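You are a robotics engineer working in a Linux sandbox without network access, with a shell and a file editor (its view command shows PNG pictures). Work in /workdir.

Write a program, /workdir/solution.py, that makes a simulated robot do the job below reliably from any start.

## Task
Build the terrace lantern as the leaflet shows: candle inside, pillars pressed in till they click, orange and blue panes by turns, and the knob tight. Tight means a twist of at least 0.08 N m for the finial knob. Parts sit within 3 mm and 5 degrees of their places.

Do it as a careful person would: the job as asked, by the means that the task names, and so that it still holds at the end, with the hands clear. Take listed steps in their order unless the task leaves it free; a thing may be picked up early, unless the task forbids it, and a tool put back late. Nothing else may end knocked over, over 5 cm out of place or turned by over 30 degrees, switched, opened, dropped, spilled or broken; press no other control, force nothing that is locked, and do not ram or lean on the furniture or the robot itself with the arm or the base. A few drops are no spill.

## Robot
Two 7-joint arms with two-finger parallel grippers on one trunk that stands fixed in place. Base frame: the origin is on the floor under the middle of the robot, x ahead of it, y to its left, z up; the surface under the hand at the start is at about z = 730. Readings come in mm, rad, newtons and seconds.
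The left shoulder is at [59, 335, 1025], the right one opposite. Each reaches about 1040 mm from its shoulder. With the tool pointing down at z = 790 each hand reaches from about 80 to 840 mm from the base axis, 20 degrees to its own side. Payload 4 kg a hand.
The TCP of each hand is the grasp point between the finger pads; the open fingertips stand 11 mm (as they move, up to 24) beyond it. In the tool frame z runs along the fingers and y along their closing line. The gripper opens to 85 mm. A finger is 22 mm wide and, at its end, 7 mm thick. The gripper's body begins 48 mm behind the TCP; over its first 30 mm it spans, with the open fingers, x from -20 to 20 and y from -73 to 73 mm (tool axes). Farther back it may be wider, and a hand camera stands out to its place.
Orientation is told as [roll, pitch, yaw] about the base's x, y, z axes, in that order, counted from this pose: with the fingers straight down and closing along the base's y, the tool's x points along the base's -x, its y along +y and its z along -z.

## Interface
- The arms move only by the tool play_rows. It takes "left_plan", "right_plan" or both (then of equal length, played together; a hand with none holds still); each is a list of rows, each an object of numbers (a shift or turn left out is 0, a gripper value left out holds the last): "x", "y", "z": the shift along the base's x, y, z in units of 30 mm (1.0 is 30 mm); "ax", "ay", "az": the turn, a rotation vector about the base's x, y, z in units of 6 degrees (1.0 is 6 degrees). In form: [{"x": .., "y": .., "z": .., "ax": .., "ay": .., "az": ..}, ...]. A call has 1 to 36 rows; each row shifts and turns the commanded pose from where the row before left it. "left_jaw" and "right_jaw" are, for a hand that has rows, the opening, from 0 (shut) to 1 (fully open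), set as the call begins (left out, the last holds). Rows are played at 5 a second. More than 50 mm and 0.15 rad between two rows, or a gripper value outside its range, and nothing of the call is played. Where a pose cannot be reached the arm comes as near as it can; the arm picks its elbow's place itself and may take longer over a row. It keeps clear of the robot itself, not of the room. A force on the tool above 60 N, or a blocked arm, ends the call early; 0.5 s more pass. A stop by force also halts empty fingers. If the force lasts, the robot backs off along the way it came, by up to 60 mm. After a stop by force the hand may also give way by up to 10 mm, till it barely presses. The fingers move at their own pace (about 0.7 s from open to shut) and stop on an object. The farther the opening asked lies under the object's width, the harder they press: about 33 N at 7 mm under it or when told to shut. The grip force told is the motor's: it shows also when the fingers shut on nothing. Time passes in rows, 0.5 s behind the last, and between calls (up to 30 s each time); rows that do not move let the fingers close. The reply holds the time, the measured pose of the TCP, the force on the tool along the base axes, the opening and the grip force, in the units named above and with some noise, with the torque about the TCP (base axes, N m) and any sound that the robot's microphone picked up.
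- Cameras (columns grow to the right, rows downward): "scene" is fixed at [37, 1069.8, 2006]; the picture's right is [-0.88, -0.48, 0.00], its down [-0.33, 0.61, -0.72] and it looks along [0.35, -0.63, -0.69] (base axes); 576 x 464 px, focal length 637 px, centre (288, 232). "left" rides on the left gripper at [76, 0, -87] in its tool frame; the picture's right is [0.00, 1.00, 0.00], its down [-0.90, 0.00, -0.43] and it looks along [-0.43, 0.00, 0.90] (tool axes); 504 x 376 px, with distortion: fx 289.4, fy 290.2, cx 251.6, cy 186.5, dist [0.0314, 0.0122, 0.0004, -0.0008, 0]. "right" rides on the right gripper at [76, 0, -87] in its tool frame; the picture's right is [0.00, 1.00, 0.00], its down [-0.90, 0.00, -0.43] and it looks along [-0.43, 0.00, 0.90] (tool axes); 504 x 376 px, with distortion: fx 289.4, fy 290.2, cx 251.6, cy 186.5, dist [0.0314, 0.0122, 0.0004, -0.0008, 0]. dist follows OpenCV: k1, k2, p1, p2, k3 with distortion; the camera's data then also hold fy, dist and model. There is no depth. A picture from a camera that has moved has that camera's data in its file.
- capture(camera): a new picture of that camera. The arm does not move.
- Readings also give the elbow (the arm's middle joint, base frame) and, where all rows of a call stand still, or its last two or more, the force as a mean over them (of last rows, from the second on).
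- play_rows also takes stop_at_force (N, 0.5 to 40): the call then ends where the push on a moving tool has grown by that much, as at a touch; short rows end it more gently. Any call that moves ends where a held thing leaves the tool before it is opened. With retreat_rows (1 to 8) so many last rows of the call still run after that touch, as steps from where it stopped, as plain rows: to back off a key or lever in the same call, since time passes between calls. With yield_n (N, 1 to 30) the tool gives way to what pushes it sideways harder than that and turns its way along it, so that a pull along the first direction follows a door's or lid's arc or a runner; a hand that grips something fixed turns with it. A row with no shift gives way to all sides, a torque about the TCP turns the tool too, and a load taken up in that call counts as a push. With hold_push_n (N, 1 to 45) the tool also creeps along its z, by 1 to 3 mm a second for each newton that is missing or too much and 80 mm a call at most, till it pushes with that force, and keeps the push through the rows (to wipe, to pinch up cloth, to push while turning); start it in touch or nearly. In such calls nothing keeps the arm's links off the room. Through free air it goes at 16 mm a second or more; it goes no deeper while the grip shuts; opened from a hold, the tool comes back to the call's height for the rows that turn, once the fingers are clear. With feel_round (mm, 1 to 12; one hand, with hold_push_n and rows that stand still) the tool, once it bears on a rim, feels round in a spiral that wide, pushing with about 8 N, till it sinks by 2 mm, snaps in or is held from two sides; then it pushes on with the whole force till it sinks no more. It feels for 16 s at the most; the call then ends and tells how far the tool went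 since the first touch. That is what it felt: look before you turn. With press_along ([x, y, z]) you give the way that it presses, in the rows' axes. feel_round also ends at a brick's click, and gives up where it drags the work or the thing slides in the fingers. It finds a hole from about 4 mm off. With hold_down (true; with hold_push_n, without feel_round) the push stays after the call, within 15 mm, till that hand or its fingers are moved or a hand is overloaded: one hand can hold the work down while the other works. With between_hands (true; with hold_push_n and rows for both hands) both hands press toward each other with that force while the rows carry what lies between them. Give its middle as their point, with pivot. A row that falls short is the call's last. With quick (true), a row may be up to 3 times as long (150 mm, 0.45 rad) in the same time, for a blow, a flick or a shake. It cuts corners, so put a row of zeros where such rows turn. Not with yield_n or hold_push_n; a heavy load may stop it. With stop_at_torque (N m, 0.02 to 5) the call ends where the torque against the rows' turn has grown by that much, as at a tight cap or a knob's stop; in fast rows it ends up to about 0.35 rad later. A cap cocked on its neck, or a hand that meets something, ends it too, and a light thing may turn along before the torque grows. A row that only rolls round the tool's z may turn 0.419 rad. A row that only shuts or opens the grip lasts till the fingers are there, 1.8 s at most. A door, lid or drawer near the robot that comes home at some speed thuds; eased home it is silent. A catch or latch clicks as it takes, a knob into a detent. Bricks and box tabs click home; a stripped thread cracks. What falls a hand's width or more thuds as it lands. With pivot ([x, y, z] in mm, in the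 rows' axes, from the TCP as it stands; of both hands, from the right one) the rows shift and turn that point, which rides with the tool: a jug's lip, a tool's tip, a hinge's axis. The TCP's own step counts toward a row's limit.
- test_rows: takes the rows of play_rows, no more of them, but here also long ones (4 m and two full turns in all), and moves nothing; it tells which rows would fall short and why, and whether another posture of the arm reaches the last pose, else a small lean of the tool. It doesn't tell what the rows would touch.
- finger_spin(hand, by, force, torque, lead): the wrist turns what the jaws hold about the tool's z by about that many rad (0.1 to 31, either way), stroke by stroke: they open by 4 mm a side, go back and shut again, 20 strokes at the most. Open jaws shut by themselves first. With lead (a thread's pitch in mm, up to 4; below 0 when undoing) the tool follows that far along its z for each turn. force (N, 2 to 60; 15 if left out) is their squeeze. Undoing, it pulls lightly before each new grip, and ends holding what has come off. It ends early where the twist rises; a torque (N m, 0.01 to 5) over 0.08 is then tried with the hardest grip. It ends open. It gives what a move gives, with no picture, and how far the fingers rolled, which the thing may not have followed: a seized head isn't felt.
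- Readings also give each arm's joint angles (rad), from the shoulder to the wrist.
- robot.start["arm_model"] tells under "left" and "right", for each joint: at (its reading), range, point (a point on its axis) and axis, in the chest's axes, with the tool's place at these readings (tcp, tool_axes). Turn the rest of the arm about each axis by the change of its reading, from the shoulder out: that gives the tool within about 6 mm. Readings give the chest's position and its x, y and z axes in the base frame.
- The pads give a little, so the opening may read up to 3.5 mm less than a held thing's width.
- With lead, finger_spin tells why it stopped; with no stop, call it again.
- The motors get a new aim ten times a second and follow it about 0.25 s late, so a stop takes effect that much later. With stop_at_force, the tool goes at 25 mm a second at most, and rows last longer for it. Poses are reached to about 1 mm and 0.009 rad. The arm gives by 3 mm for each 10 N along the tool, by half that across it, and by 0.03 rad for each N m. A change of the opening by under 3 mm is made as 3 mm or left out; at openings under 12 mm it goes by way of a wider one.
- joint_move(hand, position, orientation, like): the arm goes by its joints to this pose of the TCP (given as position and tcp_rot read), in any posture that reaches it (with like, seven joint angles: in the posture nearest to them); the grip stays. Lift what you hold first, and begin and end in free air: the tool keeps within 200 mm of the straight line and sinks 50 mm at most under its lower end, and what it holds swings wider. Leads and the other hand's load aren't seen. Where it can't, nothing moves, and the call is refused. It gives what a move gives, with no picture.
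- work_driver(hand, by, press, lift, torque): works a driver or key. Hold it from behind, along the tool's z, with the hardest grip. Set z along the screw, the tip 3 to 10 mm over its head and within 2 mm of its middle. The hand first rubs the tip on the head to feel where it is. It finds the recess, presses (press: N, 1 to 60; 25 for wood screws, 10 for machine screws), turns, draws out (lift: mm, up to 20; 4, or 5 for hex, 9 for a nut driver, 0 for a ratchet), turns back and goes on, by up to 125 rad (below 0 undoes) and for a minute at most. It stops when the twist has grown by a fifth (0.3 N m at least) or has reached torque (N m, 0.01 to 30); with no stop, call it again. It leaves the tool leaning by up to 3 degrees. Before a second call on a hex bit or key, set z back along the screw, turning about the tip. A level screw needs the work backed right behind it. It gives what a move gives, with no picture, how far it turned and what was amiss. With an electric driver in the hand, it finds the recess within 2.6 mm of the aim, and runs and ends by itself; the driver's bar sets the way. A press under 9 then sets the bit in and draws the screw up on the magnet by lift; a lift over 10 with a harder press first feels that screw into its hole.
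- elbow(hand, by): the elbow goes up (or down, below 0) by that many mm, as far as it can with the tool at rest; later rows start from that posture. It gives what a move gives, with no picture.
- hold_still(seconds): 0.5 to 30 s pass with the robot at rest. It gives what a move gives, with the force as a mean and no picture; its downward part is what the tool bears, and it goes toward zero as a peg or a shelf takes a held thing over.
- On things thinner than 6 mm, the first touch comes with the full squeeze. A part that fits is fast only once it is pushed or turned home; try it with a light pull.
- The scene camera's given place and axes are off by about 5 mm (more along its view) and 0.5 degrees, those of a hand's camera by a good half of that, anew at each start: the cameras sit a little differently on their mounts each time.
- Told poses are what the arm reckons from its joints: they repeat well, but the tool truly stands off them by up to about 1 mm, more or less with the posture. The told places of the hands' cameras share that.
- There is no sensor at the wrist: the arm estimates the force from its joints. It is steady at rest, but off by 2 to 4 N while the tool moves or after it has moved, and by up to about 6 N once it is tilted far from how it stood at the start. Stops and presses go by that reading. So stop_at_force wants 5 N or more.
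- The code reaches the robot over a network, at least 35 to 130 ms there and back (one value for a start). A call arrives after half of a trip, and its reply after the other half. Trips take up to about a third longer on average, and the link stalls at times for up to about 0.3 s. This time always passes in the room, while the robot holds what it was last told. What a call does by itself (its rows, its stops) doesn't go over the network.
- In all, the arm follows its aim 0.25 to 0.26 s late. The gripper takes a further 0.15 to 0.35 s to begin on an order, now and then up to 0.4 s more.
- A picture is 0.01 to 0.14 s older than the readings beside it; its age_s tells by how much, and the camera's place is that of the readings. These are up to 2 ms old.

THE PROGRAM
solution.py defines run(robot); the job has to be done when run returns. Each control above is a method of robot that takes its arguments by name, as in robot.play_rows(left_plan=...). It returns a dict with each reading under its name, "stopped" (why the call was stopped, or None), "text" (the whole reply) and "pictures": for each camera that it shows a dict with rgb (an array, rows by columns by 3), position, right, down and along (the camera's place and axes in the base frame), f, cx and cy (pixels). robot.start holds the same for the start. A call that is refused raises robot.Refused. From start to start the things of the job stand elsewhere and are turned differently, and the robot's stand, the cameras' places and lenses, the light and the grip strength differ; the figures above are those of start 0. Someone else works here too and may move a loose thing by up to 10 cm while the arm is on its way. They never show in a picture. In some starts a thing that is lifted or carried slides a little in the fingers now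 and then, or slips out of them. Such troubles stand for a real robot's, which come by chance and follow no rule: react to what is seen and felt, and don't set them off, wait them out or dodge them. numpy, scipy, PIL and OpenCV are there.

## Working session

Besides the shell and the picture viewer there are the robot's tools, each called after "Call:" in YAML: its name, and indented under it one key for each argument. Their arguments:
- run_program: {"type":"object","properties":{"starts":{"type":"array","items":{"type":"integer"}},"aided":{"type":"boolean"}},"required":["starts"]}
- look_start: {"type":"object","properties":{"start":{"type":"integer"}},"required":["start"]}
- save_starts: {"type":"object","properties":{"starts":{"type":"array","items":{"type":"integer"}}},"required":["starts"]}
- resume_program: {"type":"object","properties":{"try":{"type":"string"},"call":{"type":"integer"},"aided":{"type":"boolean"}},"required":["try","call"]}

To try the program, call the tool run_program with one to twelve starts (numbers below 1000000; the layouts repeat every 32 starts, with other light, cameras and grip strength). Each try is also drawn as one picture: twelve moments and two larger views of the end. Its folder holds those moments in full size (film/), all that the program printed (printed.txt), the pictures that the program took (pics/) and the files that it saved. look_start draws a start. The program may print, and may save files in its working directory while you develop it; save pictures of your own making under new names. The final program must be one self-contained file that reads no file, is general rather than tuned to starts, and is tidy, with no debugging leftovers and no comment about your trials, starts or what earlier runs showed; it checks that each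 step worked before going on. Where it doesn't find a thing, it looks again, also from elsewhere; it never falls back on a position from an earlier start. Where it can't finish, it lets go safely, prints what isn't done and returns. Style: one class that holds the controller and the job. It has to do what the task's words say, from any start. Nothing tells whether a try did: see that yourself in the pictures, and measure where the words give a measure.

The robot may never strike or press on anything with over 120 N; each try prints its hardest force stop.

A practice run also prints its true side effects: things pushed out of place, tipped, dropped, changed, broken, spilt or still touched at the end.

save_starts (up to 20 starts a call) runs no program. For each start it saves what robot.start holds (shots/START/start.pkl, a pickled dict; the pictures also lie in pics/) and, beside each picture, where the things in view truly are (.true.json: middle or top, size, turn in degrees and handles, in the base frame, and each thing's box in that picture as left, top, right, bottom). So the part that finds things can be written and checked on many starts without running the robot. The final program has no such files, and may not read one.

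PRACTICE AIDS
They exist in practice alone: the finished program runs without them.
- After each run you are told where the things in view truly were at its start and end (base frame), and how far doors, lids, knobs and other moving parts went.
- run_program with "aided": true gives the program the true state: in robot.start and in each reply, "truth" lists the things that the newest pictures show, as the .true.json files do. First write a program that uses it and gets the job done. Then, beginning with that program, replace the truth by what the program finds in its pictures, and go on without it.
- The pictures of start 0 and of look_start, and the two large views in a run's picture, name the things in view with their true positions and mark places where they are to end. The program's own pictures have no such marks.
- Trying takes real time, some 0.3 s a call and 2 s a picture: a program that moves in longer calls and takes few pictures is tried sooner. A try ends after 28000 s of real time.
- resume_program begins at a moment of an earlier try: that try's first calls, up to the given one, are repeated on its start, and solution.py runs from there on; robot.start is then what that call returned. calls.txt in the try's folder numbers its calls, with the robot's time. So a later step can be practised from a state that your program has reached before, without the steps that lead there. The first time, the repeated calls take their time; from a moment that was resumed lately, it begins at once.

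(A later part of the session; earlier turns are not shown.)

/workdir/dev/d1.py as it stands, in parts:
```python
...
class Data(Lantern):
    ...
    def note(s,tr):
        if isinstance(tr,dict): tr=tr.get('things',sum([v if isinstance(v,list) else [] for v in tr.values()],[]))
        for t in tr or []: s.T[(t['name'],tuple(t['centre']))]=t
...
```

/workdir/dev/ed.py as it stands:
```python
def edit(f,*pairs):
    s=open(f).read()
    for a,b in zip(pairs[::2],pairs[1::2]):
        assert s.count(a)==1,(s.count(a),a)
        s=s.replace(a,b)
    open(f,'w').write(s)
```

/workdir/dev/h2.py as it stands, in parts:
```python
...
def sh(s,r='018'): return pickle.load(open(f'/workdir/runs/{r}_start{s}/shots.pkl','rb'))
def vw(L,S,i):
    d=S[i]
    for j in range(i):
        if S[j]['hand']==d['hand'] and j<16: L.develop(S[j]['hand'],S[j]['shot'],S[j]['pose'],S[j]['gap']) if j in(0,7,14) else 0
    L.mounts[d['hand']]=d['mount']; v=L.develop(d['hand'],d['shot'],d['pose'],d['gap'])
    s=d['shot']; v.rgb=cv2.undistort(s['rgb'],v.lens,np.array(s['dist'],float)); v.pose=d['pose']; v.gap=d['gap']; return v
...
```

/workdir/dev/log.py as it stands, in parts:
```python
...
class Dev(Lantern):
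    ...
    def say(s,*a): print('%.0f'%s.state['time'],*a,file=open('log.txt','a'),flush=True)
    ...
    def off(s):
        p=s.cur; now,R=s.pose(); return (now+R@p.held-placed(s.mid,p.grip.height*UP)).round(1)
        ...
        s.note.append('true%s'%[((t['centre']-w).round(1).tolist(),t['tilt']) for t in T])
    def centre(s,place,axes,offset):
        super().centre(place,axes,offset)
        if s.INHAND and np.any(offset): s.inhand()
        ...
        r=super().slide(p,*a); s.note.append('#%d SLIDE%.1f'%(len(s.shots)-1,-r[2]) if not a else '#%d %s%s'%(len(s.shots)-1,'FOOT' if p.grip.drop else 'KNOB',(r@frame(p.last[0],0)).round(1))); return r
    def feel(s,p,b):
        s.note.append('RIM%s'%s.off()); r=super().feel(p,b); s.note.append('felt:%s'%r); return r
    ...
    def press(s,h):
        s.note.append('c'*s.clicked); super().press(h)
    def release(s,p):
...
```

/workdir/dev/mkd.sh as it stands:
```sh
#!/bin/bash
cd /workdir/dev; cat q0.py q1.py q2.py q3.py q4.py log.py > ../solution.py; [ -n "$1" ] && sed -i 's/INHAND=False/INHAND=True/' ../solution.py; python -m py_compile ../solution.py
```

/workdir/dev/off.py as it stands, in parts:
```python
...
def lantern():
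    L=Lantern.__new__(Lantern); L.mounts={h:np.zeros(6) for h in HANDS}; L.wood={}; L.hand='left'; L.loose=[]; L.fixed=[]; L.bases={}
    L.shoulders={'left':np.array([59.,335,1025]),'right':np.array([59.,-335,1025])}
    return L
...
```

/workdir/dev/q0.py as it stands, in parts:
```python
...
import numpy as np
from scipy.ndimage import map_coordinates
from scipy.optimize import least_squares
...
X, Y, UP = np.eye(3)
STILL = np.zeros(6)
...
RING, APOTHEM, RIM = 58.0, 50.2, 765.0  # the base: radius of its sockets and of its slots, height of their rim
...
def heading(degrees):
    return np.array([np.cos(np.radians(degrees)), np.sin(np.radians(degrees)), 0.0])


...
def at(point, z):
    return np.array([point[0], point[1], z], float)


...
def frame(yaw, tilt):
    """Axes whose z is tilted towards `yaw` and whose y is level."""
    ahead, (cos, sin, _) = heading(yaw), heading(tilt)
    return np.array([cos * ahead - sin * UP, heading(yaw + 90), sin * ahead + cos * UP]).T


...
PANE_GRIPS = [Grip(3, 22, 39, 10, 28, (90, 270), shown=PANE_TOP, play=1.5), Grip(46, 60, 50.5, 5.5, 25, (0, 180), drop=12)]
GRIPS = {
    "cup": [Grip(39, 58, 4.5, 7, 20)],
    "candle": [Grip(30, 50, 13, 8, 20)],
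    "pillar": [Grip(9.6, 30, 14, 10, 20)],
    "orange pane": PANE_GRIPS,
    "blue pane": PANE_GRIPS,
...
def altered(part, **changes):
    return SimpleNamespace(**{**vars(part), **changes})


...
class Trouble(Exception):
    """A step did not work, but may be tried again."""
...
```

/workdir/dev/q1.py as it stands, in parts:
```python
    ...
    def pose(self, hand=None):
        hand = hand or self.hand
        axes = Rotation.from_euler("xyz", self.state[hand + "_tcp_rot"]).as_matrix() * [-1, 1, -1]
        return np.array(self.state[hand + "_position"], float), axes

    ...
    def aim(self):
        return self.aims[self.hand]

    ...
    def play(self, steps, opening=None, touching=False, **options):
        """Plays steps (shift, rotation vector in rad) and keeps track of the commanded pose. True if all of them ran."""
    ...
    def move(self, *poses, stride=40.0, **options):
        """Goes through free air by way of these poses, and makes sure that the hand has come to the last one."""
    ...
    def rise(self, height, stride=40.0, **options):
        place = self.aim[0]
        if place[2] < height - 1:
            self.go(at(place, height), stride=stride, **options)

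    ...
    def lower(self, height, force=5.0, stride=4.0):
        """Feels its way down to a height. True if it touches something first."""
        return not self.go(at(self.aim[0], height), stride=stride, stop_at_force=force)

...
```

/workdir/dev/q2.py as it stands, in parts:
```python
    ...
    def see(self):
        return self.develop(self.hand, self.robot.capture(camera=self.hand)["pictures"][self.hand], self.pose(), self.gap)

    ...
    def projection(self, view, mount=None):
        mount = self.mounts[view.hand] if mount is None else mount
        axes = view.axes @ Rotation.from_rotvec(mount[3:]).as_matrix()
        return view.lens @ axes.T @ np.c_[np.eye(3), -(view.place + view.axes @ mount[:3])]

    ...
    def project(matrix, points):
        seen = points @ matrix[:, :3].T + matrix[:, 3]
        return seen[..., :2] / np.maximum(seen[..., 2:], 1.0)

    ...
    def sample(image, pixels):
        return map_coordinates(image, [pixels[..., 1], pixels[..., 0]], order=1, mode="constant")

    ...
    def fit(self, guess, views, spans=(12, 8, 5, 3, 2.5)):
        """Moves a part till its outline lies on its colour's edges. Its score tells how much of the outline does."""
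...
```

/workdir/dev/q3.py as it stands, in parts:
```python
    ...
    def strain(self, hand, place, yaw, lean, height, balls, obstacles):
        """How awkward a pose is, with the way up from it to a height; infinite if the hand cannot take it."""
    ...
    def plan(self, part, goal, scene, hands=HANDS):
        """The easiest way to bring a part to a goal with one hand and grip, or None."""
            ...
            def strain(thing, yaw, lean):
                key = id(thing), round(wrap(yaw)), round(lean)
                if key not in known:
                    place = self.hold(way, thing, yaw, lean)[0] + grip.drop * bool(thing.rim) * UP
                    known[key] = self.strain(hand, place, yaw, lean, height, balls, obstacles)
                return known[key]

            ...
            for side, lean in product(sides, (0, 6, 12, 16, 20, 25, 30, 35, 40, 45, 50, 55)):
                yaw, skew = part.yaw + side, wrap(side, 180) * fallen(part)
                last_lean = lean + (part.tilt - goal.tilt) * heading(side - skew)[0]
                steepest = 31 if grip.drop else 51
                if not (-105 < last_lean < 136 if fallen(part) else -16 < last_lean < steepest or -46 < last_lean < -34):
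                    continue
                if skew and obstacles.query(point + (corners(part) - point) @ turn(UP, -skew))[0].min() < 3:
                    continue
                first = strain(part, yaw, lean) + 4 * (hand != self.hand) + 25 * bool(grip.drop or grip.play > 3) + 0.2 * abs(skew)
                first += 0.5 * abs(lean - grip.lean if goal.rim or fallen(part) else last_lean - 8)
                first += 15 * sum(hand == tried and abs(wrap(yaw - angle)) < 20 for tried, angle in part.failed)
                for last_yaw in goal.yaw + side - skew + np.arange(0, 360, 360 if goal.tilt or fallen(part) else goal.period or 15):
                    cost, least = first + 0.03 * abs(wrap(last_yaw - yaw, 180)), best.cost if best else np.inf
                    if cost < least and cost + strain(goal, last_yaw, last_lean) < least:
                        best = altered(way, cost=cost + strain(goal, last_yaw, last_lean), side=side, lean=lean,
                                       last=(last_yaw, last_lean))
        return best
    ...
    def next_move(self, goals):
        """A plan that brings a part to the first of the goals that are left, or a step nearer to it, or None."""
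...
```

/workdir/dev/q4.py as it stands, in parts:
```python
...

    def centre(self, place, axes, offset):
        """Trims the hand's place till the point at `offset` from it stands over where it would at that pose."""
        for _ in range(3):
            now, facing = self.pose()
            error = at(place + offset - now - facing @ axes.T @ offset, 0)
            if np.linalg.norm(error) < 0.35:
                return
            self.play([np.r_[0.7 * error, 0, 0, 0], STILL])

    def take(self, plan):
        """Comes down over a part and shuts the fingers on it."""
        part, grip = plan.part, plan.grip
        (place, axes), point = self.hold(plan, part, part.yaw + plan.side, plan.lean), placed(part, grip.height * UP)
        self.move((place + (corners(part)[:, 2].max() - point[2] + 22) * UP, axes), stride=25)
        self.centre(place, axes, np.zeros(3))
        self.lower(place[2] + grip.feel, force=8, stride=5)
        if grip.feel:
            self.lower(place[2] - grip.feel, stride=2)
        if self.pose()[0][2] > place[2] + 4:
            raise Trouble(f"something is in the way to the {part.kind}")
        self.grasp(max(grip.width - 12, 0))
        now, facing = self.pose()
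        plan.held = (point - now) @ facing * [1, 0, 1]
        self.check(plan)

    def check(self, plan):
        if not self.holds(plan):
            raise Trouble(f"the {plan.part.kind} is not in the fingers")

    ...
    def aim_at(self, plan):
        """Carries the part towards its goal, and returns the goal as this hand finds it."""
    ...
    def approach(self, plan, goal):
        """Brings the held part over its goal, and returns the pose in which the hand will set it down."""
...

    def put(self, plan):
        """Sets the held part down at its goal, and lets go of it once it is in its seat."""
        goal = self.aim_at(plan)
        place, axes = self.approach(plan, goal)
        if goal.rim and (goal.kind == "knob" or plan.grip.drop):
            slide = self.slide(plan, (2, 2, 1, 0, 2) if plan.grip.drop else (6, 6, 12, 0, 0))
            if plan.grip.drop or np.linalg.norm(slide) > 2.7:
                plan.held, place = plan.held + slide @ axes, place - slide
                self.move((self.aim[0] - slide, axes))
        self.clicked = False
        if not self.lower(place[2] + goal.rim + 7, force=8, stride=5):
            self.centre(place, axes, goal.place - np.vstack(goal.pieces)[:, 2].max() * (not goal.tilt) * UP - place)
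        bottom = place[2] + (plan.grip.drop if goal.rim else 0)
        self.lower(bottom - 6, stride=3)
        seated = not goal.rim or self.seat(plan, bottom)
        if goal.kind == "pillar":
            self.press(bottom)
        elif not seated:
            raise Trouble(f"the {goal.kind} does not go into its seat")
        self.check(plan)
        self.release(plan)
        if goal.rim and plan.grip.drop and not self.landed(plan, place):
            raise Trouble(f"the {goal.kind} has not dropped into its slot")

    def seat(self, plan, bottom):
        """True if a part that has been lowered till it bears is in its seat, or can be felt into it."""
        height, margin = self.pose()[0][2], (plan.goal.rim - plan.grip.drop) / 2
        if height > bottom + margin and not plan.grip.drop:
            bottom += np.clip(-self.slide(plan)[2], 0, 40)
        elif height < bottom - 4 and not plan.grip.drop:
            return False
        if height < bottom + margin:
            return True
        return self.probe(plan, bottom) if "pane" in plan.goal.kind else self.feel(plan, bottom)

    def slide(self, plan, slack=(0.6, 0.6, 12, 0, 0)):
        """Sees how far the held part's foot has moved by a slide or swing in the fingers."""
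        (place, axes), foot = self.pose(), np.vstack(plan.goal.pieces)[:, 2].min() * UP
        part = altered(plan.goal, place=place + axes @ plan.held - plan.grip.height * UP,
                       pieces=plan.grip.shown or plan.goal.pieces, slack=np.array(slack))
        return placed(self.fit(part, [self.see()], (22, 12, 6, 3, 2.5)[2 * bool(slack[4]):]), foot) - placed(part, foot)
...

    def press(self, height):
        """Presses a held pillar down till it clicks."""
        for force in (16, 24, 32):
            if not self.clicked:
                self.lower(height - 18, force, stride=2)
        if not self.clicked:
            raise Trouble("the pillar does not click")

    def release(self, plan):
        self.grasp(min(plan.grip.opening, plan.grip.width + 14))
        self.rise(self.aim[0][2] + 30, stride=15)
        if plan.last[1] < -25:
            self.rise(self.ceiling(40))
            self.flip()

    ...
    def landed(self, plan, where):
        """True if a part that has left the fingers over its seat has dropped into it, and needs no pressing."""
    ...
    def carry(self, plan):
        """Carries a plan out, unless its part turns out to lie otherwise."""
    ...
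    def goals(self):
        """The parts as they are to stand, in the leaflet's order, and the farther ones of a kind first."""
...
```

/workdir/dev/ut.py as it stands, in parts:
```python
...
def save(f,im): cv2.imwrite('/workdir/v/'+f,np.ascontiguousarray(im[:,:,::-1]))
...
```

```bash
cd /workdir/runs; for s in 257 262 218 264; do echo == $s; grep -E "over|try|LANDED|TROUB" 032_start$s/log.txt | cut -d' ' -f2- | cut -c1-150; done
```

```text
== 257
over 0.5 top -0.8 band 4.0 [-0.7 -1.1 41.4]
try 0 0 swing 0.9 top -0.6 band 4.0 set 0.4 -0.0 -> h 15.9 foot 2.7 top -0.8 F3 #21
try 0 1 swing 0.7 top -1.0 band 3.8 set 0.7 1.4 -> h 15.9 foot 3.7 top -0.2 F2 #23
try 0 -1 swing 1.5 top -0.8 band 4.0 set -0.3 -0.9 -> h 11.4 foot 0.5 top -0.4 F3 #25
try 0 2 swing 1.0 top -0.8 band 4.0 set -0.2 2.1 -> h 15.6 foot 0.5 top -0.6 F3 #27
try 0 -2 swing 1.1 top -0.4 band 4.6 set 0.1 -1.7 -> h 15.9 foot 1.5 top -0.2 F3 #29
try 0 3 swing 1.2 top -0.4 band 4.4 set 0.1 2.9 -> h 15.8 foot -0.3 top -0.8 F3 #31
try 0 -3 swing 1.2 top -0.6 band 4.4 set 0.3 -2.7 -> h 16.2 foot -0.3 top -0.6 F4 #33
try 1 0 swing 0.1 top -0.4 band 4.6 set 0.1 -0.7 -> h 11.7 foot 0.7 top -0.4 F2 #35
try -1 0 swing -0.0 top -0.6 band 4.4 set -0.1 -0.1 -> h 11.9 foot 0.5 top -0.6 F3 #37
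try 2 0 swing 0.3 top -0.4 band 4.6 set 1.8 0.1 -> h 12.0 foot 0.9 top -0.4 F2 #39
try -2 0 swing 0.1 top -0.2 band 4.6 set -1.9 0.1 -> h 16.0 foot -1.7 top -0.6 F3 #41
try 3 0 swing 0.1 top -0.2 band 4.8 set 3.2 -0.2 -> h 15.8 foot 3.9 top -0.8 F3 #43
try -3 0 swing -0.4 top -0.4 band 4.6 set -3.2 -0.4 -> h 15.8 foot -2.5 top -0.6 F3 #45
try 4 0 swing -0.5 top -0.6 band 4.8 set 4.0 0.5 -> h 15.8 foot 5.3 top -0.6 F2 #47
try -4 0 swing -0.0 top -0.4 band 4.6 set -4.2 0.2 -> h 16.1 foot -3.5 top -0.4 F1 #49
try 0 0 swing -1.0 top -0.8 band 4.4 set 0.4 0.1 -> h 11.8 foot 0.7 top -0.4 F3 #51
LANDED True
oranE r89/25>-0/25 #18 d[-0.4  0.9] s0.98 q-0.6,0.2,1.0,0.8 held[0.5 0.2] gap45.6/30N end[ 1.1 -0.  11.8] q0.0,0.2,0.9,-0.7 LANDED:True
== 262
over -0.5 top -1.6 band 4.4 [-0.2 -0.5 41.2]
try 0 0 swing -0.5 top -1.6 band 4.4 set -0.5 0.1 -> h 11.4 foot 0.5 top -1.8 F3 #21
try 0 1 swing -0.5 top -1.8 band 4.2 set -0.2 1.2 -> h 16.1 foot -0.1 top -1.4 F2 #23
try 0 -1 swing -0.6 top -1.6 band 4.4 set -0.0 -0.7 -> h 15.8 foot -0.1 top -1.4 F2 #25
try 0 2 swing 0.0 top -1.2 band 4.6 set 0.8 1.8 -> h 15.9 foot -0.1 top -1.6 F2 #27
try 0 -2 swing -0.0 top -1.2 band 4.6 set -0.3 -2.1 -> h 16.0 foot -0.1 top -1.4 F2 #29
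try 0 3 swing -0.4 top -1.6 band 4.6 set 0.1 3.0 -> h 16.3 foot 0.1 top -1.6 F2 #31
try 0 -3 swing -1.0 top -1.8 band 4.4 set 0.5 -2.7 -> h 16.1 foot 0.7 top -1.4 F3 #33
try 1 0 swing -0.9 top -1.6 band 4.8 set 1.0 -0.3 -> h 11.2 foot 0.9 top -1.6 F2 #35
try -1 0 swing -1.1 top -1.6 band 4.4 set -1.2 -0.2 -> h 15.7 foot -0.7 top -2.0 F3 #37
try 2 0 swing -1.0 top -1.4 band 4.6 set 2.1 -0.8 -> h 11.4 foot 4.3 top -1.6 F3 #39
try -2 0 swing -1.5 top -1.6 band 4.6 set -1.9 -0.0 -> h 16.1 foot -2.5 top -1.6 F2 #41
try 3 0 swing -1.8 top -1.6 band 4.6 set 3.0 -0.3 -> h 16.0 foot 3.9 top -1.6 F2 #43
try -3 0 swing -1.4 top -1.4 band 4.8 set -2.8 -0.1 -> h 15.9 foot -2.1 top -1.4 F2 #45
try 4 0 swing -2.1 top -1.8 band 4.4 set 3.8 -0.2 -> h 16.1 foot 3.9 top -1.8 F3 #47
try -4 0 swing -1.7 top -1.2 band 5.0 set -4.0 -0.0 -> h 16.0 foot -3.7 top -1.6 F3 #49
try 0 0 swing -1.2 top -1.4 band 4.6 set -0.1 0.6 -> h 11.1 foot 0.5 top -1.8 F4 #51
LANDED True
oranE r90/25>0/25 #18 d[-0.1 -0.2] s0.92 q-0.7,0.2,1.0,0.8 held[ 0. -0.] gap45.6/24N end[ 1.7 -0.2 11.1] q0.0,0.3,0.8,-0.7 LANDED:True
== 218
over -0.1 top 2.2 band 4.8 [-0.9  0.1 42. ]
try 0 0 swing 0.9 top 2.6 band 4.6 set -0.3 0.0 -> h 15.9 foot 0.7 top 2.6 F-1 #25
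try 0 1 swing 0.6 top 2.2 band 4.6 set -0.2 0.8 -> h 16.1 foot 0.3 top 2.6 F-1 #27
try 0 -1 swing 1.5 top 2.4 band 4.8 set -0.1 -1.1 -> h 12.4 foot 0.7 top 2.4 F-2 #29
try 0 2 swing 0.7 top -0.8 band 4.8 set -0.1 1.9 -> h 15.8 foot 0.7 top 2.6 F-2 #31
try 0 -2 swing 0.8 top 2.4 band 4.8 set -0.4 -2.5 -> h 12.3 foot 0.3 top 2.2 F-0 #33
try 0 3 swing 1.9 top 2.4 band 4.8 set -0.1 2.5 -> h 16.3 foot 0.7 top 2.4 F-1 #35
try 0 -3 swing 1.6 top 2.4 band 4.8 set 0.3 -3.1 -> h 16.2 foot 0.3 top 2.4 F-2 #37
try 1 0 swing 1.0 top 2.4 band 4.6 set 0.7 -0.0 -> h 16.0 foot 0.7 top 2.6 F-2 #39
try -1 0 swing 0.9 top -0.8 band 4.8 set -1.3 -0.1 -> h 15.9 foot -1.3 top -0.6 F-0 #41
try 2 0 swing 0.8 top 2.6 band 4.8 set 1.9 -0.0 -> h 16.1 foot 3.9 top 2.4 F-1 #43
try -2 0 swing 0.9 top 2.6 band 4.8 set -1.4 0.6 -> h 16.1 foot -1.1 top -0.4 F-2 #45
try 3 0 swing 1.0 top -0.4 band 4.8 set 2.4 -0.6 -> h 16.1 foot 3.9 top 2.6 F-1 #47
try -3 0 swing 0.5 top -1.0 band 4.6 set -2.8 0.1 -> h 16.2 foot -2.1 top -0.8 F-2 #49
try 4 0 swing 0.8 top 2.4 band 4.6 set 3.7 -0.0 -> h 16.0 foot 4.1 top 2.4 F-2 #51
try -4 0 swing 0.7 top -0.8 band 4.8 set -4.2 -0.1 -> h 16.0 foot -3.1 top -0.8 F-3 #53
try 0 0 swing 0.2 top -0.6 band 4.8 set -0.2 -0.4 -> h 16.0 foot 0.1 top -0.8 F-2 #55
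LANDED True
oranE r88/30>-0/30 #22 d[-0.2  0.2] s0.97 q-0.8,0.3,1.0,0.9 held[0.3 0.1] gap45.5/34N end[ 0.3  0.4 16. ] q-0.0,0.3,0.8,-0.7 LANDED:True
== 264
over -0.3 top -1.8 band 4.4 [-0.1  0.5 41.1]
try 0 0 swing -0.5 top -1.8 band 4.4 set -0.1 0.0 -> h 10.9 foot 0.5 top -1.6 F0 #21
try 0 1 swing -0.7 top -1.6 band 4.6 set 0.0 0.9 -> h 15.6 foot -0.3 top -1.8 F1 #23
try 0 -1 swing 0.2 top -1.8 band 4.6 set 0.2 -0.9 -> h 11.0 foot 0.7 top -1.8 F-1 #25
try 0 2 swing 1.1 top -1.6 band 4.6 set -0.2 1.8 -> h 15.5 foot -0.3 top -1.8 F0 #27
try 0 -2 swing -0.1 top -1.8 band 4.2 set 0.2 -1.9 -> h 15.5 foot 0.9 top -1.8 F0 #29
try 0 3 swing 0.4 top -1.6 band 4.6 set -0.3 2.9 -> h 15.6 foot -0.9 top -1.8 F1 #31
try 0 -3 swing -0.4 top -1.6 band 4.6 set -0.1 -3.0 -> h 16.1 foot -0.5 top -1.6 F-1 #33
try 1 0 swing -0.6 top -1.6 band 4.8 set 1.4 0.0 -> h 11.0 foot 0.7 top -1.6 F-0 #35
try -1 0 swing -1.1 top -1.6 band 4.6 set -1.0 0.2 -> h 15.7 foot -1.5 top -1.8 F1 #37
try 2 0 swing -1.7 top -2.0 band 4.4 set 2.5 -0.6 -> h 16.0 foot 3.9 top -1.2 F-1 #39
try -2 0 swing 2.5 top -1.4 band 4.4 set -2.0 -0.8 -> h 15.6 foot -3.7 top -1.8 F-0 #41
try 3 0 swing -1.1 top -2.0 band 4.4 set 3.4 0.2 -> h 15.9 foot 4.5 top -1.8 F-1 #43
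try -3 0 swing -1.5 top -2.0 band 4.6 set -3.0 -0.2 -> h 15.8 foot -2.3 top -1.8 F0 #45
try 4 0 swing -1.1 top -1.6 band 4.6 set 4.2 0.0 -> h 15.7 foot 4.9 top -1.4 F0 #47
try -4 0 swing -1.4 top -1.8 band 4.6 set -4.7 -0.4 -> h 15.7 foot -3.7 top -1.8 F-0 #49
try 0 0 swing -2.0 top -1.6 band 4.4 set 0.1 0.9 -> h 11.1 foot 0.5 top -1.8 F-1 #51
LANDED True
oranE l-91/25>-0/25 #18 d[-0.4  2.4] s0.89 q-0.4,-0.1,1.2,1.6 held[-0.   0.3] gap45.5/28N end[ 2.2  0.4 11.1] q0.2,-0.1,0.8,-0.4 LANDED:True
```

```bash
cd /workdir/dev && python3 - <<'E'
from ed import edit
edit('q0.py','from scipy.ndimage import map_coordinates','from scipy.ndimage import gaussian_filter1d, map_coordinates')
edit('q3.py','''first = strain(part, yaw, lean) + 4 * (hand != self.hand) + 25 * bool(grip.drop or grip.play > 3) + 0.2 * abs(skew)''',
'''first = strain(part, yaw, lean) + 4 * (hand != self.hand) + 0.2 * abs(skew)
                first += 40 * bool(grip.drop) + 25 * (grip.play > 3)''')
s=open('q4.py').read()
a=s.index('    def put(self, plan):'); b=s.index('    def press(self, height):')
s=s[:a]+'''    def put(self, plan):
        """Sets the held part down at its goal, and lets go of it once it is in its seat."""
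        goal = self.aim_at(plan)
        place, axes = self.approach(plan, goal)
        dropped = goal.rim and plan.grip.drop
        if not (self.sink if dropped else self.set_down)(plan, goal, place, axes):
            raise Trouble(f"the {goal.kind} does not go into its seat")
        self.check(plan)
        self.release(plan)
        if dropped and not self.landed(plan, place):
            raise Trouble(f"the {goal.kind} has not dropped into its slot")

    def set_down(self, plan, goal, place, axes):
        """Lowers the held part to its goal. True if it has come all the way."""
        if goal.rim and goal.kind == "knob":
            slide = self.slide(plan, 6)
            if np.linalg.norm(slide) > 2.7:
                plan.held, place = plan.held + slide @ axes, place - slide
                self.move((self.aim[0] - slide, axes))
        self.clicked = False
        if not self.lower(place[2] + goal.rim + 7, force=8, stride=5):
            self.centre(place, axes, goal.place - np.vstack(goal.pieces)[:, 2].max() * (not goal.tilt) * UP - place)
        self.lower(place[2] - 6, stride=3)
        seated = not goal.rim or self.seat(plan, place[2])
        return self.press(place[2]) if goal.kind == "pillar" else seated

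    def seat(self, plan, bottom):
        """True if a part that has been lowered till it bears is in its seat, or can be felt into it."""
        height, margin = self.pose()[0][2], plan.goal.rim / 2
        if height < bottom - 4:
            return False
        if height > bottom + margin:
            bottom += np.clip(-self.slide(plan)[2], 0, 40)
        if height < bottom + margin:
            return True
        return self.probe(plan, bottom) if "pane" in plan.goal.kind else self.feel(plan, bottom)

    def slide(self, plan, sideways=0.6):
        """Sees how far the held part has slid in the fingers."""
        place, axes = self.pose()
        part = altered(plan.goal, place=place + axes @ plan.held - plan.grip.height * UP,
                       pieces=plan.grip.shown or plan.goal.pieces, slack=np.array([sideways, sideways, 12, 0, 0]))
        return self.fit(part, [self.see()], (22, 12, 6, 3, 2.5)).place - part.place

    def feel(self, plan, bottom):
        """Slides a round part about on the rim of its seat till it sinks in. True if it is in."""
        start = self.pose()[0][2]
        self.play([STILL] * 2, hold_push_n=8, feel_round=4, press_along=[0, 0, -1])
        caught = "held from two sides" in self.state["text"]
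        self.lower(bottom - 6, stride=3)
        height = self.pose()[0][2]
        return height > bottom - 4 and (caught or height < max(start - 0.6 * plan.goal.rim, bottom + plan.goal.rim / 2))

    def probe(self, plan, bottom):
        """Draws a pane lightly across its slot, at one place after another. True once it sinks in."""
        start, axes = self.pose()[0], frame(plan.goal.yaw, 0)
        sweep = np.outer([0, 0.7, 1.4, 2.1, 0.7, 0, -0.7, -1.4, -2.1, -0.7, 0], axes[:, 0]) - 1.5 * UP
        offsets = [(0, 1.5), (1.5, 0.5), (0, 3), (1.5, -1.2), (1.5, 2.4), (0, 4.5), (0, 0.7), (1.5, -3), (0, 6)]
        for across, along in [(0, 0)] + [(side * across, side * along) for across, along in offsets for side in (1, -1)]:
            spot = start + axes @ [across, along, 0]
            path = np.vstack([self.aim[0], at(self.aim[0], start[2] + 2.5), [spot + 2.5 * UP] * 2, spot + sweep])
            self.play([np.r_[step, 0, 0, 0] for step in np.diff(path, axis=0)], touching=True)
            self.lower(bottom - 6, stride=3)
            if self.pose()[0][2] < start[2] - 0.6 * plan.goal.rim:
                return True
        return False

    def sink(self, plan, goal, place, axes):
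        """Sets the foot of a pane that hangs by its edges into its slot, by sight across the slot and by touch along it."""
        ways, across = frame(plan.last[0], 0), 0.0
        self.lower(place[2] + goal.rim + 8, stride=3)
        for shift, along in product((0, 0.8, -0.8), (0, -1, 1, -2, 2, -0.5, 0.5, -3, 3)):
            for _ in range(4):
                self.centre(place + ways @ [across - 1.3, along, 0], axes)
                error = self.stray(plan, goal)
                across = np.clip((self.pose()[0] - place) @ ways[:, 0] - error, -8, 8)
                if abs(error + 1.3) < 1.2:
                    break
            else:
                return False
            self.centre(place + ways @ [across + shift, along, 0], axes)
            self.lower(place[2] + plan.grip.drop - 6, stride=1.5)
            if self.pose()[0][2] < place[2] + (goal.rim + plan.grip.drop) / 2:
                return True
            self.rise(self.aim[0][2] + 7, stride=5)
        return False

    def stray(self, plan, goal):
        """Sees how far the held pane's bright foot is off its dark slot, whose far wall shows as a lighter band."""
        view, (place, axes), yaw = self.see(), self.pose(), plan.last[0]
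        offsets = np.arange(-12, 12, 0.2)
        strip = offsets[:, None, None] * heading(yaw) + np.linspace(-17, 17, 18)[:, None] * heading(yaw + 90)
        foot, wall = (self.sample(view.maps["bright"], self.project(self.projection(view), at(goal.place, z) + strip)).mean(1)
                      for z in ((place + axes @ plan.held)[2] - plan.grip.height - 52, RIM))
        edge = offsets[np.argmin(gaussian_filter1d(foot, 3, order=1))]
        band = offsets[np.argmax(gaussian_filter1d(wall, 2) * (np.abs(offsets - 4.3) < 2))]
        return (edge - 1.5) - (band - 3.9)

'''+s[b:]
open('q4.py','w').write(s)
edit('q4.py','''        """Presses a held pillar down till it clicks."""
        for force in (16, 24, 32):
            if not self.clicked:
                self.lower(height - 18, force, stride=2)
        if not self.clicked:
            raise Trouble("the pillar does not click")
''','''        """Presses a held pillar down, harder and harder. True once it has clicked."""
        for force in (16, 24, 32):
            if not self.clicked:
                self.lower(height - 18, force, stride=2)
        return self.clicked
''','def centre(self, place, axes, offset):','def centre(self, place, axes, offset=np.zeros(3)):',
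'''        self.centre(place, axes, np.zeros(3))
        self.lower(place[2] + grip.feel''','''        self.centre(place, axes)
        self.lower(place[2] + grip.feel''')
edit('log.py','def centre(s,place,axes,offset):','def centre(s,place,axes,offset=np.zeros(3)):',
"s.note.append('c'*s.clicked); super().press(h)","s.note.append('c'*s.clicked); return super().press(h)",
"    def feel(s,p,b):","""    def stray(s,p,g):
        r=super().stray(p,g); s.note.append('#%d FOOT%.1f@%s'%(len(s.shots)-1,r,s.off()[:2])); return r
    def feel(s,p,b):""")
E
cat > x8.py <<'E'

GRIPS['orange pane']=PANE_GRIPS[1:]
class X8(Dev):
    def sink(s,plan,goal,place,axes):
        for d in ([3,0,0],[-4,0,0],[0,1.5,0],[0,-1.5,0],[-7,0.7,0]):
            s.note=[]; t=s.state['time']; r=super().sink(plan,goal,place+d,axes); s.say('SINK',d,r,'%.0fs'%(s.state['time']-t),*s.note,s.off()); s.rise(place[2]+30,stride=5)
        s.note=[]
        return super().sink(plan,goal,place,axes)
    def build(s,goals):
        for g in goals[2:4]+goals[8:9]:
            for k in range(3):
                p=s.next_move([g,goals[-1]]); s.carry(p)
                if any(g is q for q in s.fixed): break
def run(robot):
    X8(robot).run()
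E
cat q0.py q1.py q2.py q3.py q4.py log.py x8.py > ../solution.py; python -m py_compile ../solution.py; cat > tr.sh <<'E'
#!/bin/bash
for d in /workdir/runs/$1_start*; do echo == $(basename $d); grep -E "$2" $d/log.txt | sed -E 's/ q-?[0-9.,-]+//g; s/ held\[[^]]*\]//g' | cut -d' ' -f2- | cut -c1-${3:-200}; done
E
chmod +x tr.sh
```

```text
(no output)
```

Call:
run_program:
  starts: [258,218,263,220]

```text
start 258: the program ran to its end; ended at 243 s after 177 calls; force stops 0; side effects: none; picture: runs/033_start258/film.png
truly, at the start (base frame, mm): candle cup middle [699.0, 190.0, 756.0], turned -90.0 degrees; candle middle [746.0, 296.0, 770.0], turned -178.0 degrees; orange glass pane middle [589.0, 280.0, 797.0], turned 0.0 degrees; blue glass pane middle [589.0, 204.0, 797.0], turned 0.0 degrees; orange glass pane middle [589.0, 242.0, 797.0], turned 0.0 degrees; blue glass pane middle [589.0, 166.0, 797.0], turned 0.0 degrees; orange glass pane middle [589.0, 128.0, 797.0], turned 0.0 degrees; blue glass pane middle [589.0, 90.0, 797.0], turned 0.0 degrees; lantern roof middle [777.0, -259.0, 786.0], turned 85.0 degrees; copper cowl middle [699.0, 115.0, 749.0], turned -90.0 degrees; lantern pillar middle [564.0, -145.0, 799.0], turned -90.0 degrees; lantern pillar middle [564.0, -205.0, 799.0], turned -90.0 degrees; lantern pillar middle [564.0, -265.0, 799.0], turned -90.0 degrees; lantern pillar middle [624.0, -145.0, 799.0], turned -90.0 degrees; lantern pillar middle [624.0, -205.0, 799.0], turned -90.0 degrees; lantern pillar middle [624.0, -265.0, 799.0], turned -90.0 degrees
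truly, at the end (base frame, mm): candle cup middle [699.0, 190.0, 756.0], turned -90.0 degrees; candle middle [746.0, 296.0, 770.0], turned -178.0 degrees; orange glass pane middle [589.0, 280.0, 797.0], turned 0.0 degrees; blue glass pane middle [589.0, 204.0, 797.0], turned 0.0 degrees; orange glass pane middle [589.0, 242.0, 797.0], turned 0.0 degrees; blue glass pane middle [589.0, 166.0, 797.0], turned 0.0 degrees; orange glass pane middle [745.0, -11.0, 801.0], turned -89.0 degrees; blue glass pane middle [589.0, 90.0, 797.0], turned 0.0 degrees; lantern roof middle [777.0, -259.0, 786.0], turned 85.0 degrees; copper cowl middle [699.0, 115.0, 749.0], turned -90.0 degrees; lantern pillar middle [564.0, -145.0, 799.0], turned -90.0 degrees; lantern pillar middle [564.0, -205.0, 799.0], turned -90.0 degrees; lantern pillar middle [564.0, -265.0, 799.0], turned -90.0 degrees; lantern pillar middle [745.0, -40.0, 804.0], turned -89.0 degrees; lantern pillar middle [745.0, 18.0, 804.0], turned -74.0 degrees; lantern pillar middle [624.0, -265.0, 799.0], turned -90.0 degrees

start 218: the program ran to its end; ended at 272 s after 213 calls; force stops 0; side effects: none; picture: runs/033_start218/film.png
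truly, at the start (base frame, mm): candle cup middle [572.0, 199.0, 756.0], turned -152.0 degrees; candle middle [749.0, 265.0, 770.0], turned -90.0 degrees; orange glass pane middle [639.0, 280.0, 797.0], turned 0.0 degrees; blue glass pane middle [639.0, 204.0, 797.0], turned 0.0 degrees; orange glass pane middle [639.0, 242.0, 797.0], turned 0.0 degrees; blue glass pane middle [639.0, 166.0, 797.0], turned 0.0 degrees; orange glass pane middle [639.0, 128.0, 797.0], turned 0.0 degrees; blue glass pane middle [639.0, 90.0, 797.0], turned 0.0 degrees; lantern roof middle [815.0, -220.0, 786.0], turned -14.0 degrees; copper cowl middle [565.0, 107.0, 748.0], turned 61.0 degrees; lantern pillar middle [614.0, -145.0, 799.0], turned -90.0 degrees; lantern pillar middle [614.0, -205.0, 799.0], turned -90.0 degrees; lantern pillar middle [614.0, -265.0, 799.0], turned -90.0 degrees; lantern pillar middle [674.0, -145.0, 799.0], turned -90.0 degrees; lantern pillar middle [674.0, -205.0, 799.0], turned -90.0 degrees; lantern pillar middle [674.0, -265.0, 799.0], turned -90.0 degrees
truly, at the end (base frame, mm): candle cup middle [572.0, 199.0, 756.0], turned -152.0 degrees; candle middle [749.0, 265.0, 770.0], turned -90.0 degrees; orange glass pane middle [639.0, 280.0, 797.0], turned 0.0 degrees; blue glass pane middle [639.0, 204.0, 797.0], turned 0.0 degrees; orange glass pane middle [639.0, 242.0, 797.0], turned 0.0 degrees; blue glass pane middle [639.0, 166.0, 797.0], turned 0.0 degrees; orange glass pane middle [794.0, -10.0, 801.0], turned -90.0 degrees; blue glass pane middle [639.0, 90.0, 797.0], turned 0.0 degrees; lantern roof middle [815.0, -220.0, 786.0], turned -14.0 degrees; copper cowl middle [565.0, 107.0, 748.0], turned 60.0 degrees; lantern pillar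 middle [614.0, -145.0, 799.0], turned -90.0 degrees; lantern pillar middle [614.0, -205.0, 799.0], turned -90.0 degrees; lantern pillar middle [614.0, -265.0, 799.0], turned -90.0 degrees; lantern pillar middle [794.0, -39.0, 804.0], turned -90.0 degrees; lantern pillar middle [674.0, -205.0, 799.0], turned -90.0 degrees; lantern pillar middle [794.0, 19.0, 804.0], turned -91.0 degrees

start 263: the program ran to its end; ended at 395 s after 303 calls; force stops 0; side effects: none; picture: runs/033_start263/film.png
truly, at the start (base frame, mm): candle cup middle [593.0, 66.0, 756.0], turned 105.0 degrees; candle middle [749.0, 315.0, 770.0], turned -90.0 degrees; orange glass pane middle [639.0, 330.0, 797.0], turned 0.0 degrees; blue glass pane middle [639.0, 254.0, 797.0], turned 0.0 degrees; orange glass pane middle [639.0, 292.0, 797.0], turned 0.0 degrees; blue glass pane middle [639.0, 216.0, 797.0], turned 0.0 degrees; orange glass pane middle [639.0, 178.0, 797.0], turned 0.0 degrees; blue glass pane middle [639.0, 140.0, 797.0], turned 0.0 degrees; lantern roof middle [768.0, -181.0, 786.0], turned -77.0 degrees; copper cowl middle [565.0, 150.0, 748.0], turned -94.0 degrees; lantern pillar middle [614.0, -95.0, 799.0], turned -90.0 degrees; lantern pillar middle [614.0, -155.0, 799.0], turned -90.0 degrees; lantern pillar middle [614.0, -215.0, 799.0], turned -90.0 degrees; lantern pillar middle [674.0, -95.0, 799.0], turned -90.0 degrees; lantern pillar middle [674.0, -155.0, 799.0], turned -90.0 degrees; lantern pillar middle [674.0, -215.0, 799.0], turned -90.0 degrees
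truly, at the end (base frame, mm): candle cup middle [593.0, 66.0, 756.0], turned 105.0 degrees; candle middle [749.0, 315.0, 770.0], turned -90.0 degrees; orange glass pane middle [639.0, 330.0, 797.0], turned 0.0 degrees; blue glass pane middle [639.0, 254.0, 797.0], turned 0.0 degrees; orange glass pane middle [639.0, 292.0, 797.0], turned 0.0 degrees; blue glass pane middle [639.0, 216.0, 797.0], turned 0.0 degrees; orange glass pane middle [795.0, 39.0, 801.0], turned 90.0 degrees; blue glass pane middle [639.0, 140.0, 797.0], turned 0.0 degrees; lantern roof middle [768.0, -181.0, 786.0], turned -77.0 degrees; copper cowl middle [565.0, 150.0, 747.0], turned -94.0 degrees; lantern pillar middle [795.0, 69.0, 804.0], turned -75.0 degrees; lantern pillar middle [614.0, -155.0, 799.0], turned -90.0 degrees; lantern pillar middle [614.0, -215.0, 799.0], turned -90.0 degrees; lantern pillar middle [795.0, 11.0, 804.0], turned -91.0 degrees; lantern pillar middle [674.0, -155.0, 799.0], turned -90.0 degrees; lantern pillar middle [674.0, -215.0, 799.0], turned -90.0 degrees

start 220: the program ran to its end; ended at 264 s after 187 calls; force stops 0; side effects: none; picture: runs/033_start220/film.png
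truly, at the start (base frame, mm): candle cup middle [749.0, 190.0, 756.0], turned -90.0 degrees; candle middle [749.0, 265.0, 770.0], turned -90.0 degrees; orange glass pane middle [639.0, 280.0, 797.0], turned 0.0 degrees; blue glass pane middle [639.0, 204.0, 797.0], turned 0.0 degrees; orange glass pane middle [639.0, 242.0, 797.0], turned 0.0 degrees; blue glass pane middle [639.0, 166.0, 797.0], turned 0.0 degrees; orange glass pane middle [639.0, 128.0, 797.0], turned 0.0 degrees; blue glass pane middle [639.0, 90.0, 797.0], turned 0.0 degrees; lantern roof middle [778.0, -218.0, 786.0], turned 8.0 degrees; copper cowl middle [570.0, 58.0, 749.0], turned 121.0 degrees; lantern pillar middle [614.0, -145.0, 799.0], turned -90.0 degrees; lantern pillar middle [614.0, -205.0, 799.0], turned -90.0 degrees; lantern pillar middle [614.0, -265.0, 799.0], turned -90.0 degrees; lantern pillar middle [674.0, -145.0, 799.0], turned -90.0 degrees; lantern pillar middle [674.0, -205.0, 799.0], turned -90.0 degrees; lantern pillar middle [674.0, -265.0, 799.0], turned -90.0 degrees
truly, at the end (base frame, mm): candle cup middle [749.0, 190.0, 756.0], turned -90.0 degrees; candle middle [749.0, 265.0, 770.0], turned -90.0 degrees; orange glass pane middle [639.0, 280.0, 797.0], turned 0.0 degrees; blue glass pane middle [639.0, 204.0, 797.0], turned 0.0 degrees; orange glass pane middle [639.0, 242.0, 797.0], turned 0.0 degrees; blue glass pane middle [639.0, 166.0, 797.0], turned 0.0 degrees; orange glass pane middle [794.0, -10.0, 801.0], turned -90.0 degrees; blue glass pane middle [639.0, 90.0, 797.0], turned 0.0 degrees; lantern roof middle [778.0, -218.0, 786.0], turned 8.0 degrees; copper cowl middle [570.0, 58.0, 749.0], turned 121.0 degrees; lantern pillar middle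 [614.0, -145.0, 799.0], turned -90.0 degrees; lantern pillar middle [614.0, -205.0, 799.0], turned -90.0 degrees; lantern pillar middle [614.0, -265.0, 799.0], turned -90.0 degrees; lantern pillar middle [794.0, -40.0, 804.0], turned -90.0 degrees; lantern pillar middle [674.0, -205.0, 799.0], turned -90.0 degrees; lantern pillar middle [794.0, 18.0, 804.0], turned -90.0 degrees
```

```bash
cd /workdir/dev; ./tr.sh 033 "SINK|oran|TROUB" 260
```

```text
== 033_start218
SINK [3, 0, 0] True 17s #19 FOOT3.4@[1.8 0.4] #20 FOOT-3.4@[-3. -0.] #21 FOOT-1.4@[-0.9 -0.1] #22 FOOT-1.2@[-0.7 -1.1] [ 0.8 -0.5 12.3]
SINK [-4, 0, 0] True 21s #23 FOOT-4.2@[-4.9 -0.4] #24 FOOT-2.2@[-1.7  0.1] #25 FOOT-1.6@[-0.7 -1. ] [ 0.9 -1.2 12.4]
SINK [0, 1.5, 0] True 26s #26 FOOT-1.8@[-1.3  1.3] #27 FOOT-13.4@[-0.2  0.2] #28 FOOT-2.6@[6.7 0.9] #29 FOOT-2.4@[6.8 0.7] [8.8 0.2 8.1]
SINK [0, -1.5, 0] True 16s #30 FOOT-3.6@[-0.3 -1.4] #31 FOOT-3.8@[ 1.8 -1.6] #32 FOOT-4.2@[ 4.2 -1.7] #33 FOOT-2.2@[ 7.1 -1.3] [ 8.5 -1.7  8. ]
SINK [-7, 0.7, 0] False 12s #34 FOOT-4.0@[-7.5  0.7] #35 FOOT-4.0@[-5.   0.8] #36 FOOT-10.4@[-2.1  1.2] #37 FOOT-3.6@[-0.9  0.8] [-0.9  0.8 24.1]
oranE r88/30>-0/30 #38 FOOT-10.0@[-1.6 -0.4] #39 FOOT-1.6@[6.9 0.1] #40 FOOT-2.2@[ 6.6 -0.8] end[ 8.1 -1.   7.9] LANDED:True
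== 033_start220
SINK [3, 0, 0] True 16s #19 FOOT5.6@[ 1.5 -0.1] #20 FOOT-4.0@[-4.8  0.4] #21 FOOT-2.0@[-2.   0.3] [ 0.2  0.4 11.7]
SINK [-4, 0, 0] True 12s #22 FOOT-4.2@[-4.7  0.3] #23 FOOT-1.4@[-1.2 -0.6] [ 0.1  0.5 11.6]
SINK [0, 1.5, 0] True 7s #24 FOOT-1.4@[-1.5  1.6] [-0.3  1.4 11.6]
SINK [0, -1.5, 0] True 27s #25 FOOT-1.2@[-1.5 -1.4] #26 FOOT-1.4@[-1.2 -2. ] #27 FOOT-1.0@[-0.8 -0.8] [ 0.4 -0.  11.8]
SINK [-7, 0.7, 0] True 27s #28 FOOT-4.0@[-8.1  1.2] #29 FOOT-4.4@[-6.1  1. ] #30 FOOT-2.6@[-2.7  0.6] #31 FOOT-1.6@[-1.6  0.9] #32 FOOT-1.0@[-1.2  0.1] [ 0.1 -0.5 11.8]
oranE r91/30>-0/30 #33 FOOT-1.2@[-1.4  0. ] end[ 0.2 -0.1 11.6] LANDED:True
== 033_start258
SINK [3, 0, 0] True 15s #19 FOOT5.6@[1.3 0.1] #20 FOOT-3.2@[-5.3 -0.5] #21 FOOT-2.0@[-3.   0.2] [-0.9 -0.   9.4]
SINK [-4, 0, 0] True 12s #22 FOOT-3.2@[-5.  -0.5] #23 FOOT-1.6@[-2.8 -0.6] [-0.9  0.2  9.4]
SINK [0, 1.5, 0] True 16s #24 FOOT-0.4@[-1.3  1.4] #25 FOOT-1.2@[-2.2  0.2] [-0.9  0.6  9.5]
SINK [0, -1.5, 0] True 9s #26 FOOT-0.6@[-1.2 -1.3] [-0.5 -1.4  9. ]
SINK [-7, 0.7, 0] False 11s #27 FOOT-3.2@[-8.6  0.4] #28 FOOT-3.4@[-7.1  1.1] #29 FOOT-3.6@[-5.7  0.7] #30 FOOT-2.8@[-3.4  0.7] [-3.4  0.7 24. ]
oranE r89/25>0/25 #31 FOOT-0.6@[-1.2 -0.1] #32 FOOT-1.0@[-1.7 -1.3] end[-0.5 -1.1  9.3] LANDED:True
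== 033_start263
SINK [3, 0, 0] True 115s #25 FOOT5.0@[ 1.7 -0.5] #26 FOOT-3.4@[-4.   0.1] #27 FOOT-1.4@[-1.7 -0.5] #28 FOOT-1.8@[-2.  -1.2] #29 FOOT-1.0@[-1.2  1.1] #30 FOOT-2.0@[-2.1 -1.6] #31 FOOT-1.4@[-0.9  1.4] #32 FOOT-1.8@[-0.9 -0.8] #33 FOOT-0.8@[-0.5  0.8] #34 FOOT-1.
SINK [-4, 0, 0] True 15s #39 FOOT-4.2@[-4.7 -0.5] #40 FOOT-4.0@[-1.9 -0.2] #41 FOOT-1.0@[0.7 0.3] [ 1.8 -0.1 11.5]
SINK [0, 1.5, 0] True 10s #42 FOOT-2.4@[-1.4  1.6] [ 1.2  1.2 11.6]
SINK [0, -1.5, 0] True 27s #43 FOOT-1.6@[-1.3 -1.3] #44 FOOT-2.2@[-0.7 -2.4] #45 FOOT-1.4@[ 0.2 -1.2] [ 2.1 -0.5 11.4]
SINK [-7, 0.7, 0] True 18s #46 FOOT-4.2@[-7.9  0.4] #47 FOOT-4.4@[-5.2  0.9] #48 FOOT-3.8@[-2.5  0.9] #49 FOOT-2.2@[-0.4  0.8] [ 1.4  0.5 11.5]
oranE l-90/30>0/30 #50 FOOT-1.6@[-0.9 -0.3] end[ 1.3  0.4 11.4] LANDED:True
```

```bash
cd /workdir/dev; grep SINK ../runs/033_start263/log.txt | head -1; cat > i3.py <<'E'
from h2 import *
import re
ims=[]
for s,r,I in ((263,'033',(27,29,32,36,38,41)),(218,'033',(26,27,28))):
    L=lantern(); S=sh(s,r)
    for i in I:
        v=vw(L,S,i)
        for l in open(f'/workdir/runs/{r}_start{s}/log.txt'):
            m=re.match(r'\d+ base (\w+) \[(.*?)\] (\S+)',l)
            if m and m[1]==v.hand: b=np.array(m[2].split(),float); by=float(m[3])
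        k=5; im=cv2.resize(v.rgb,None,fx=k,fy=k,interpolation=cv2.INTER_CUBIC); im=(255*(im/255.)**0.6).astype(np.uint8); M=L.projection(v)
        for dx,c in ((0,(0,255,0)),(-5,(255,0,255)),(5,(255,0,255))):
            for y in (-23,23):
                u=(L.project(M,at(b+(APOTHEM+dx)*heading(by)+y*heading(by+90),RIM))+0.5)*k; cv2.circle(im,(int(u[0]),int(u[1])),2,c,-1)
        u=((L.project(M,at(b+APOTHEM*heading(by),RIM))+0.5)*k).astype(int)
        ims.append(im[u[1]-70:u[1]+170,u[0]-220:u[0]+220])
save('a.png',np.vstack([np.hstack(ims[:3]),np.hstack(ims[3:6]),np.hstack(ims[6:])]))
E
python3 i3.py
```

```text
298 SINK [3, 0, 0] True 115s #25 FOOT5.0@[ 1.7 -0.5] #26 FOOT-3.4@[-4.   0.1] #27 FOOT-1.4@[-1.7 -0.5] #28 FOOT-1.8@[-2.  -1.2] #29 FOOT-1.0@[-1.2  1.1] #30 FOOT-2.0@[-2.1 -1.6] #31 FOOT-1.4@[-0.9  1.4] #32 FOOT-1.8@[-0.9 -0.8] #33 FOOT-0.8@[-0.5  0.8] #34 FOOT-1.4@[-1.4 -2.5] #35 FOOT-2.2@[-1.3  2. ] #36 FOOT-2.0@[-0.5 -0.4] #37 FOOT-1.8@[-0.1 -1. ] #38 FOOT-1.4@[0.5 0.6] [ 2.8  1.4 11.4]
```

View /workdir/v/a.png

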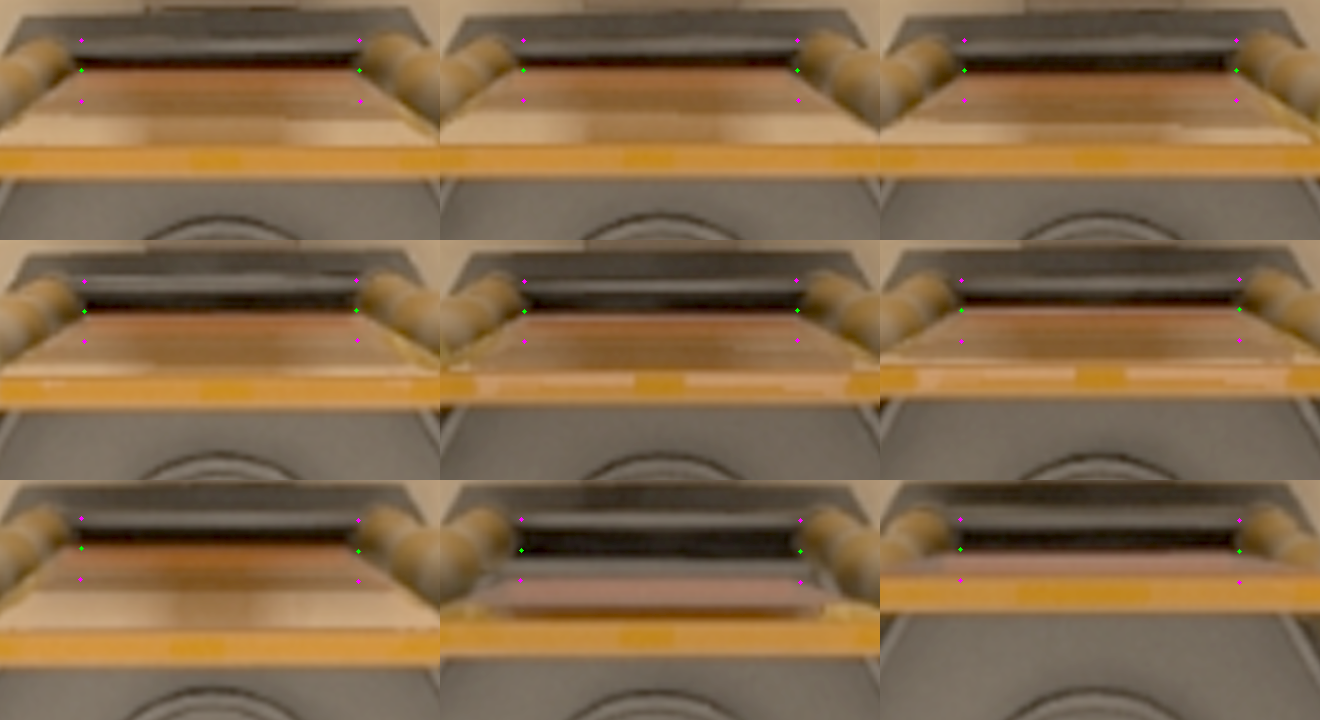

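```bash
cd /workdir/dev && python3 - <<'E'
from ed import edit
edit('q4.py','offsets = np.arange(-12, 12, 0.2)','offsets = np.arange(-9, 12, 0.2)',
'''            for _ in range(4):
                self.centre(place + ways''','''            for _ in range(6):
                self.centre(place + ways''')
E
./mkd.sh; (python3 g11.py q 1 2 6 11 12 19 22 2>&1 | tail -8)
```

```text
1 9s ora:r0/45>90(39) 0
2 9s ora:r0/45>90(39) 0
6 10s ora:r0/45>90(39) 1
11 13s ora:r0/45>90(39) 2
12 9s oraE:r90/30>0(58) 0
19 10s oraE:r90/30>0(58) 1
22 10s ora:r0/45>90(39) 1
```

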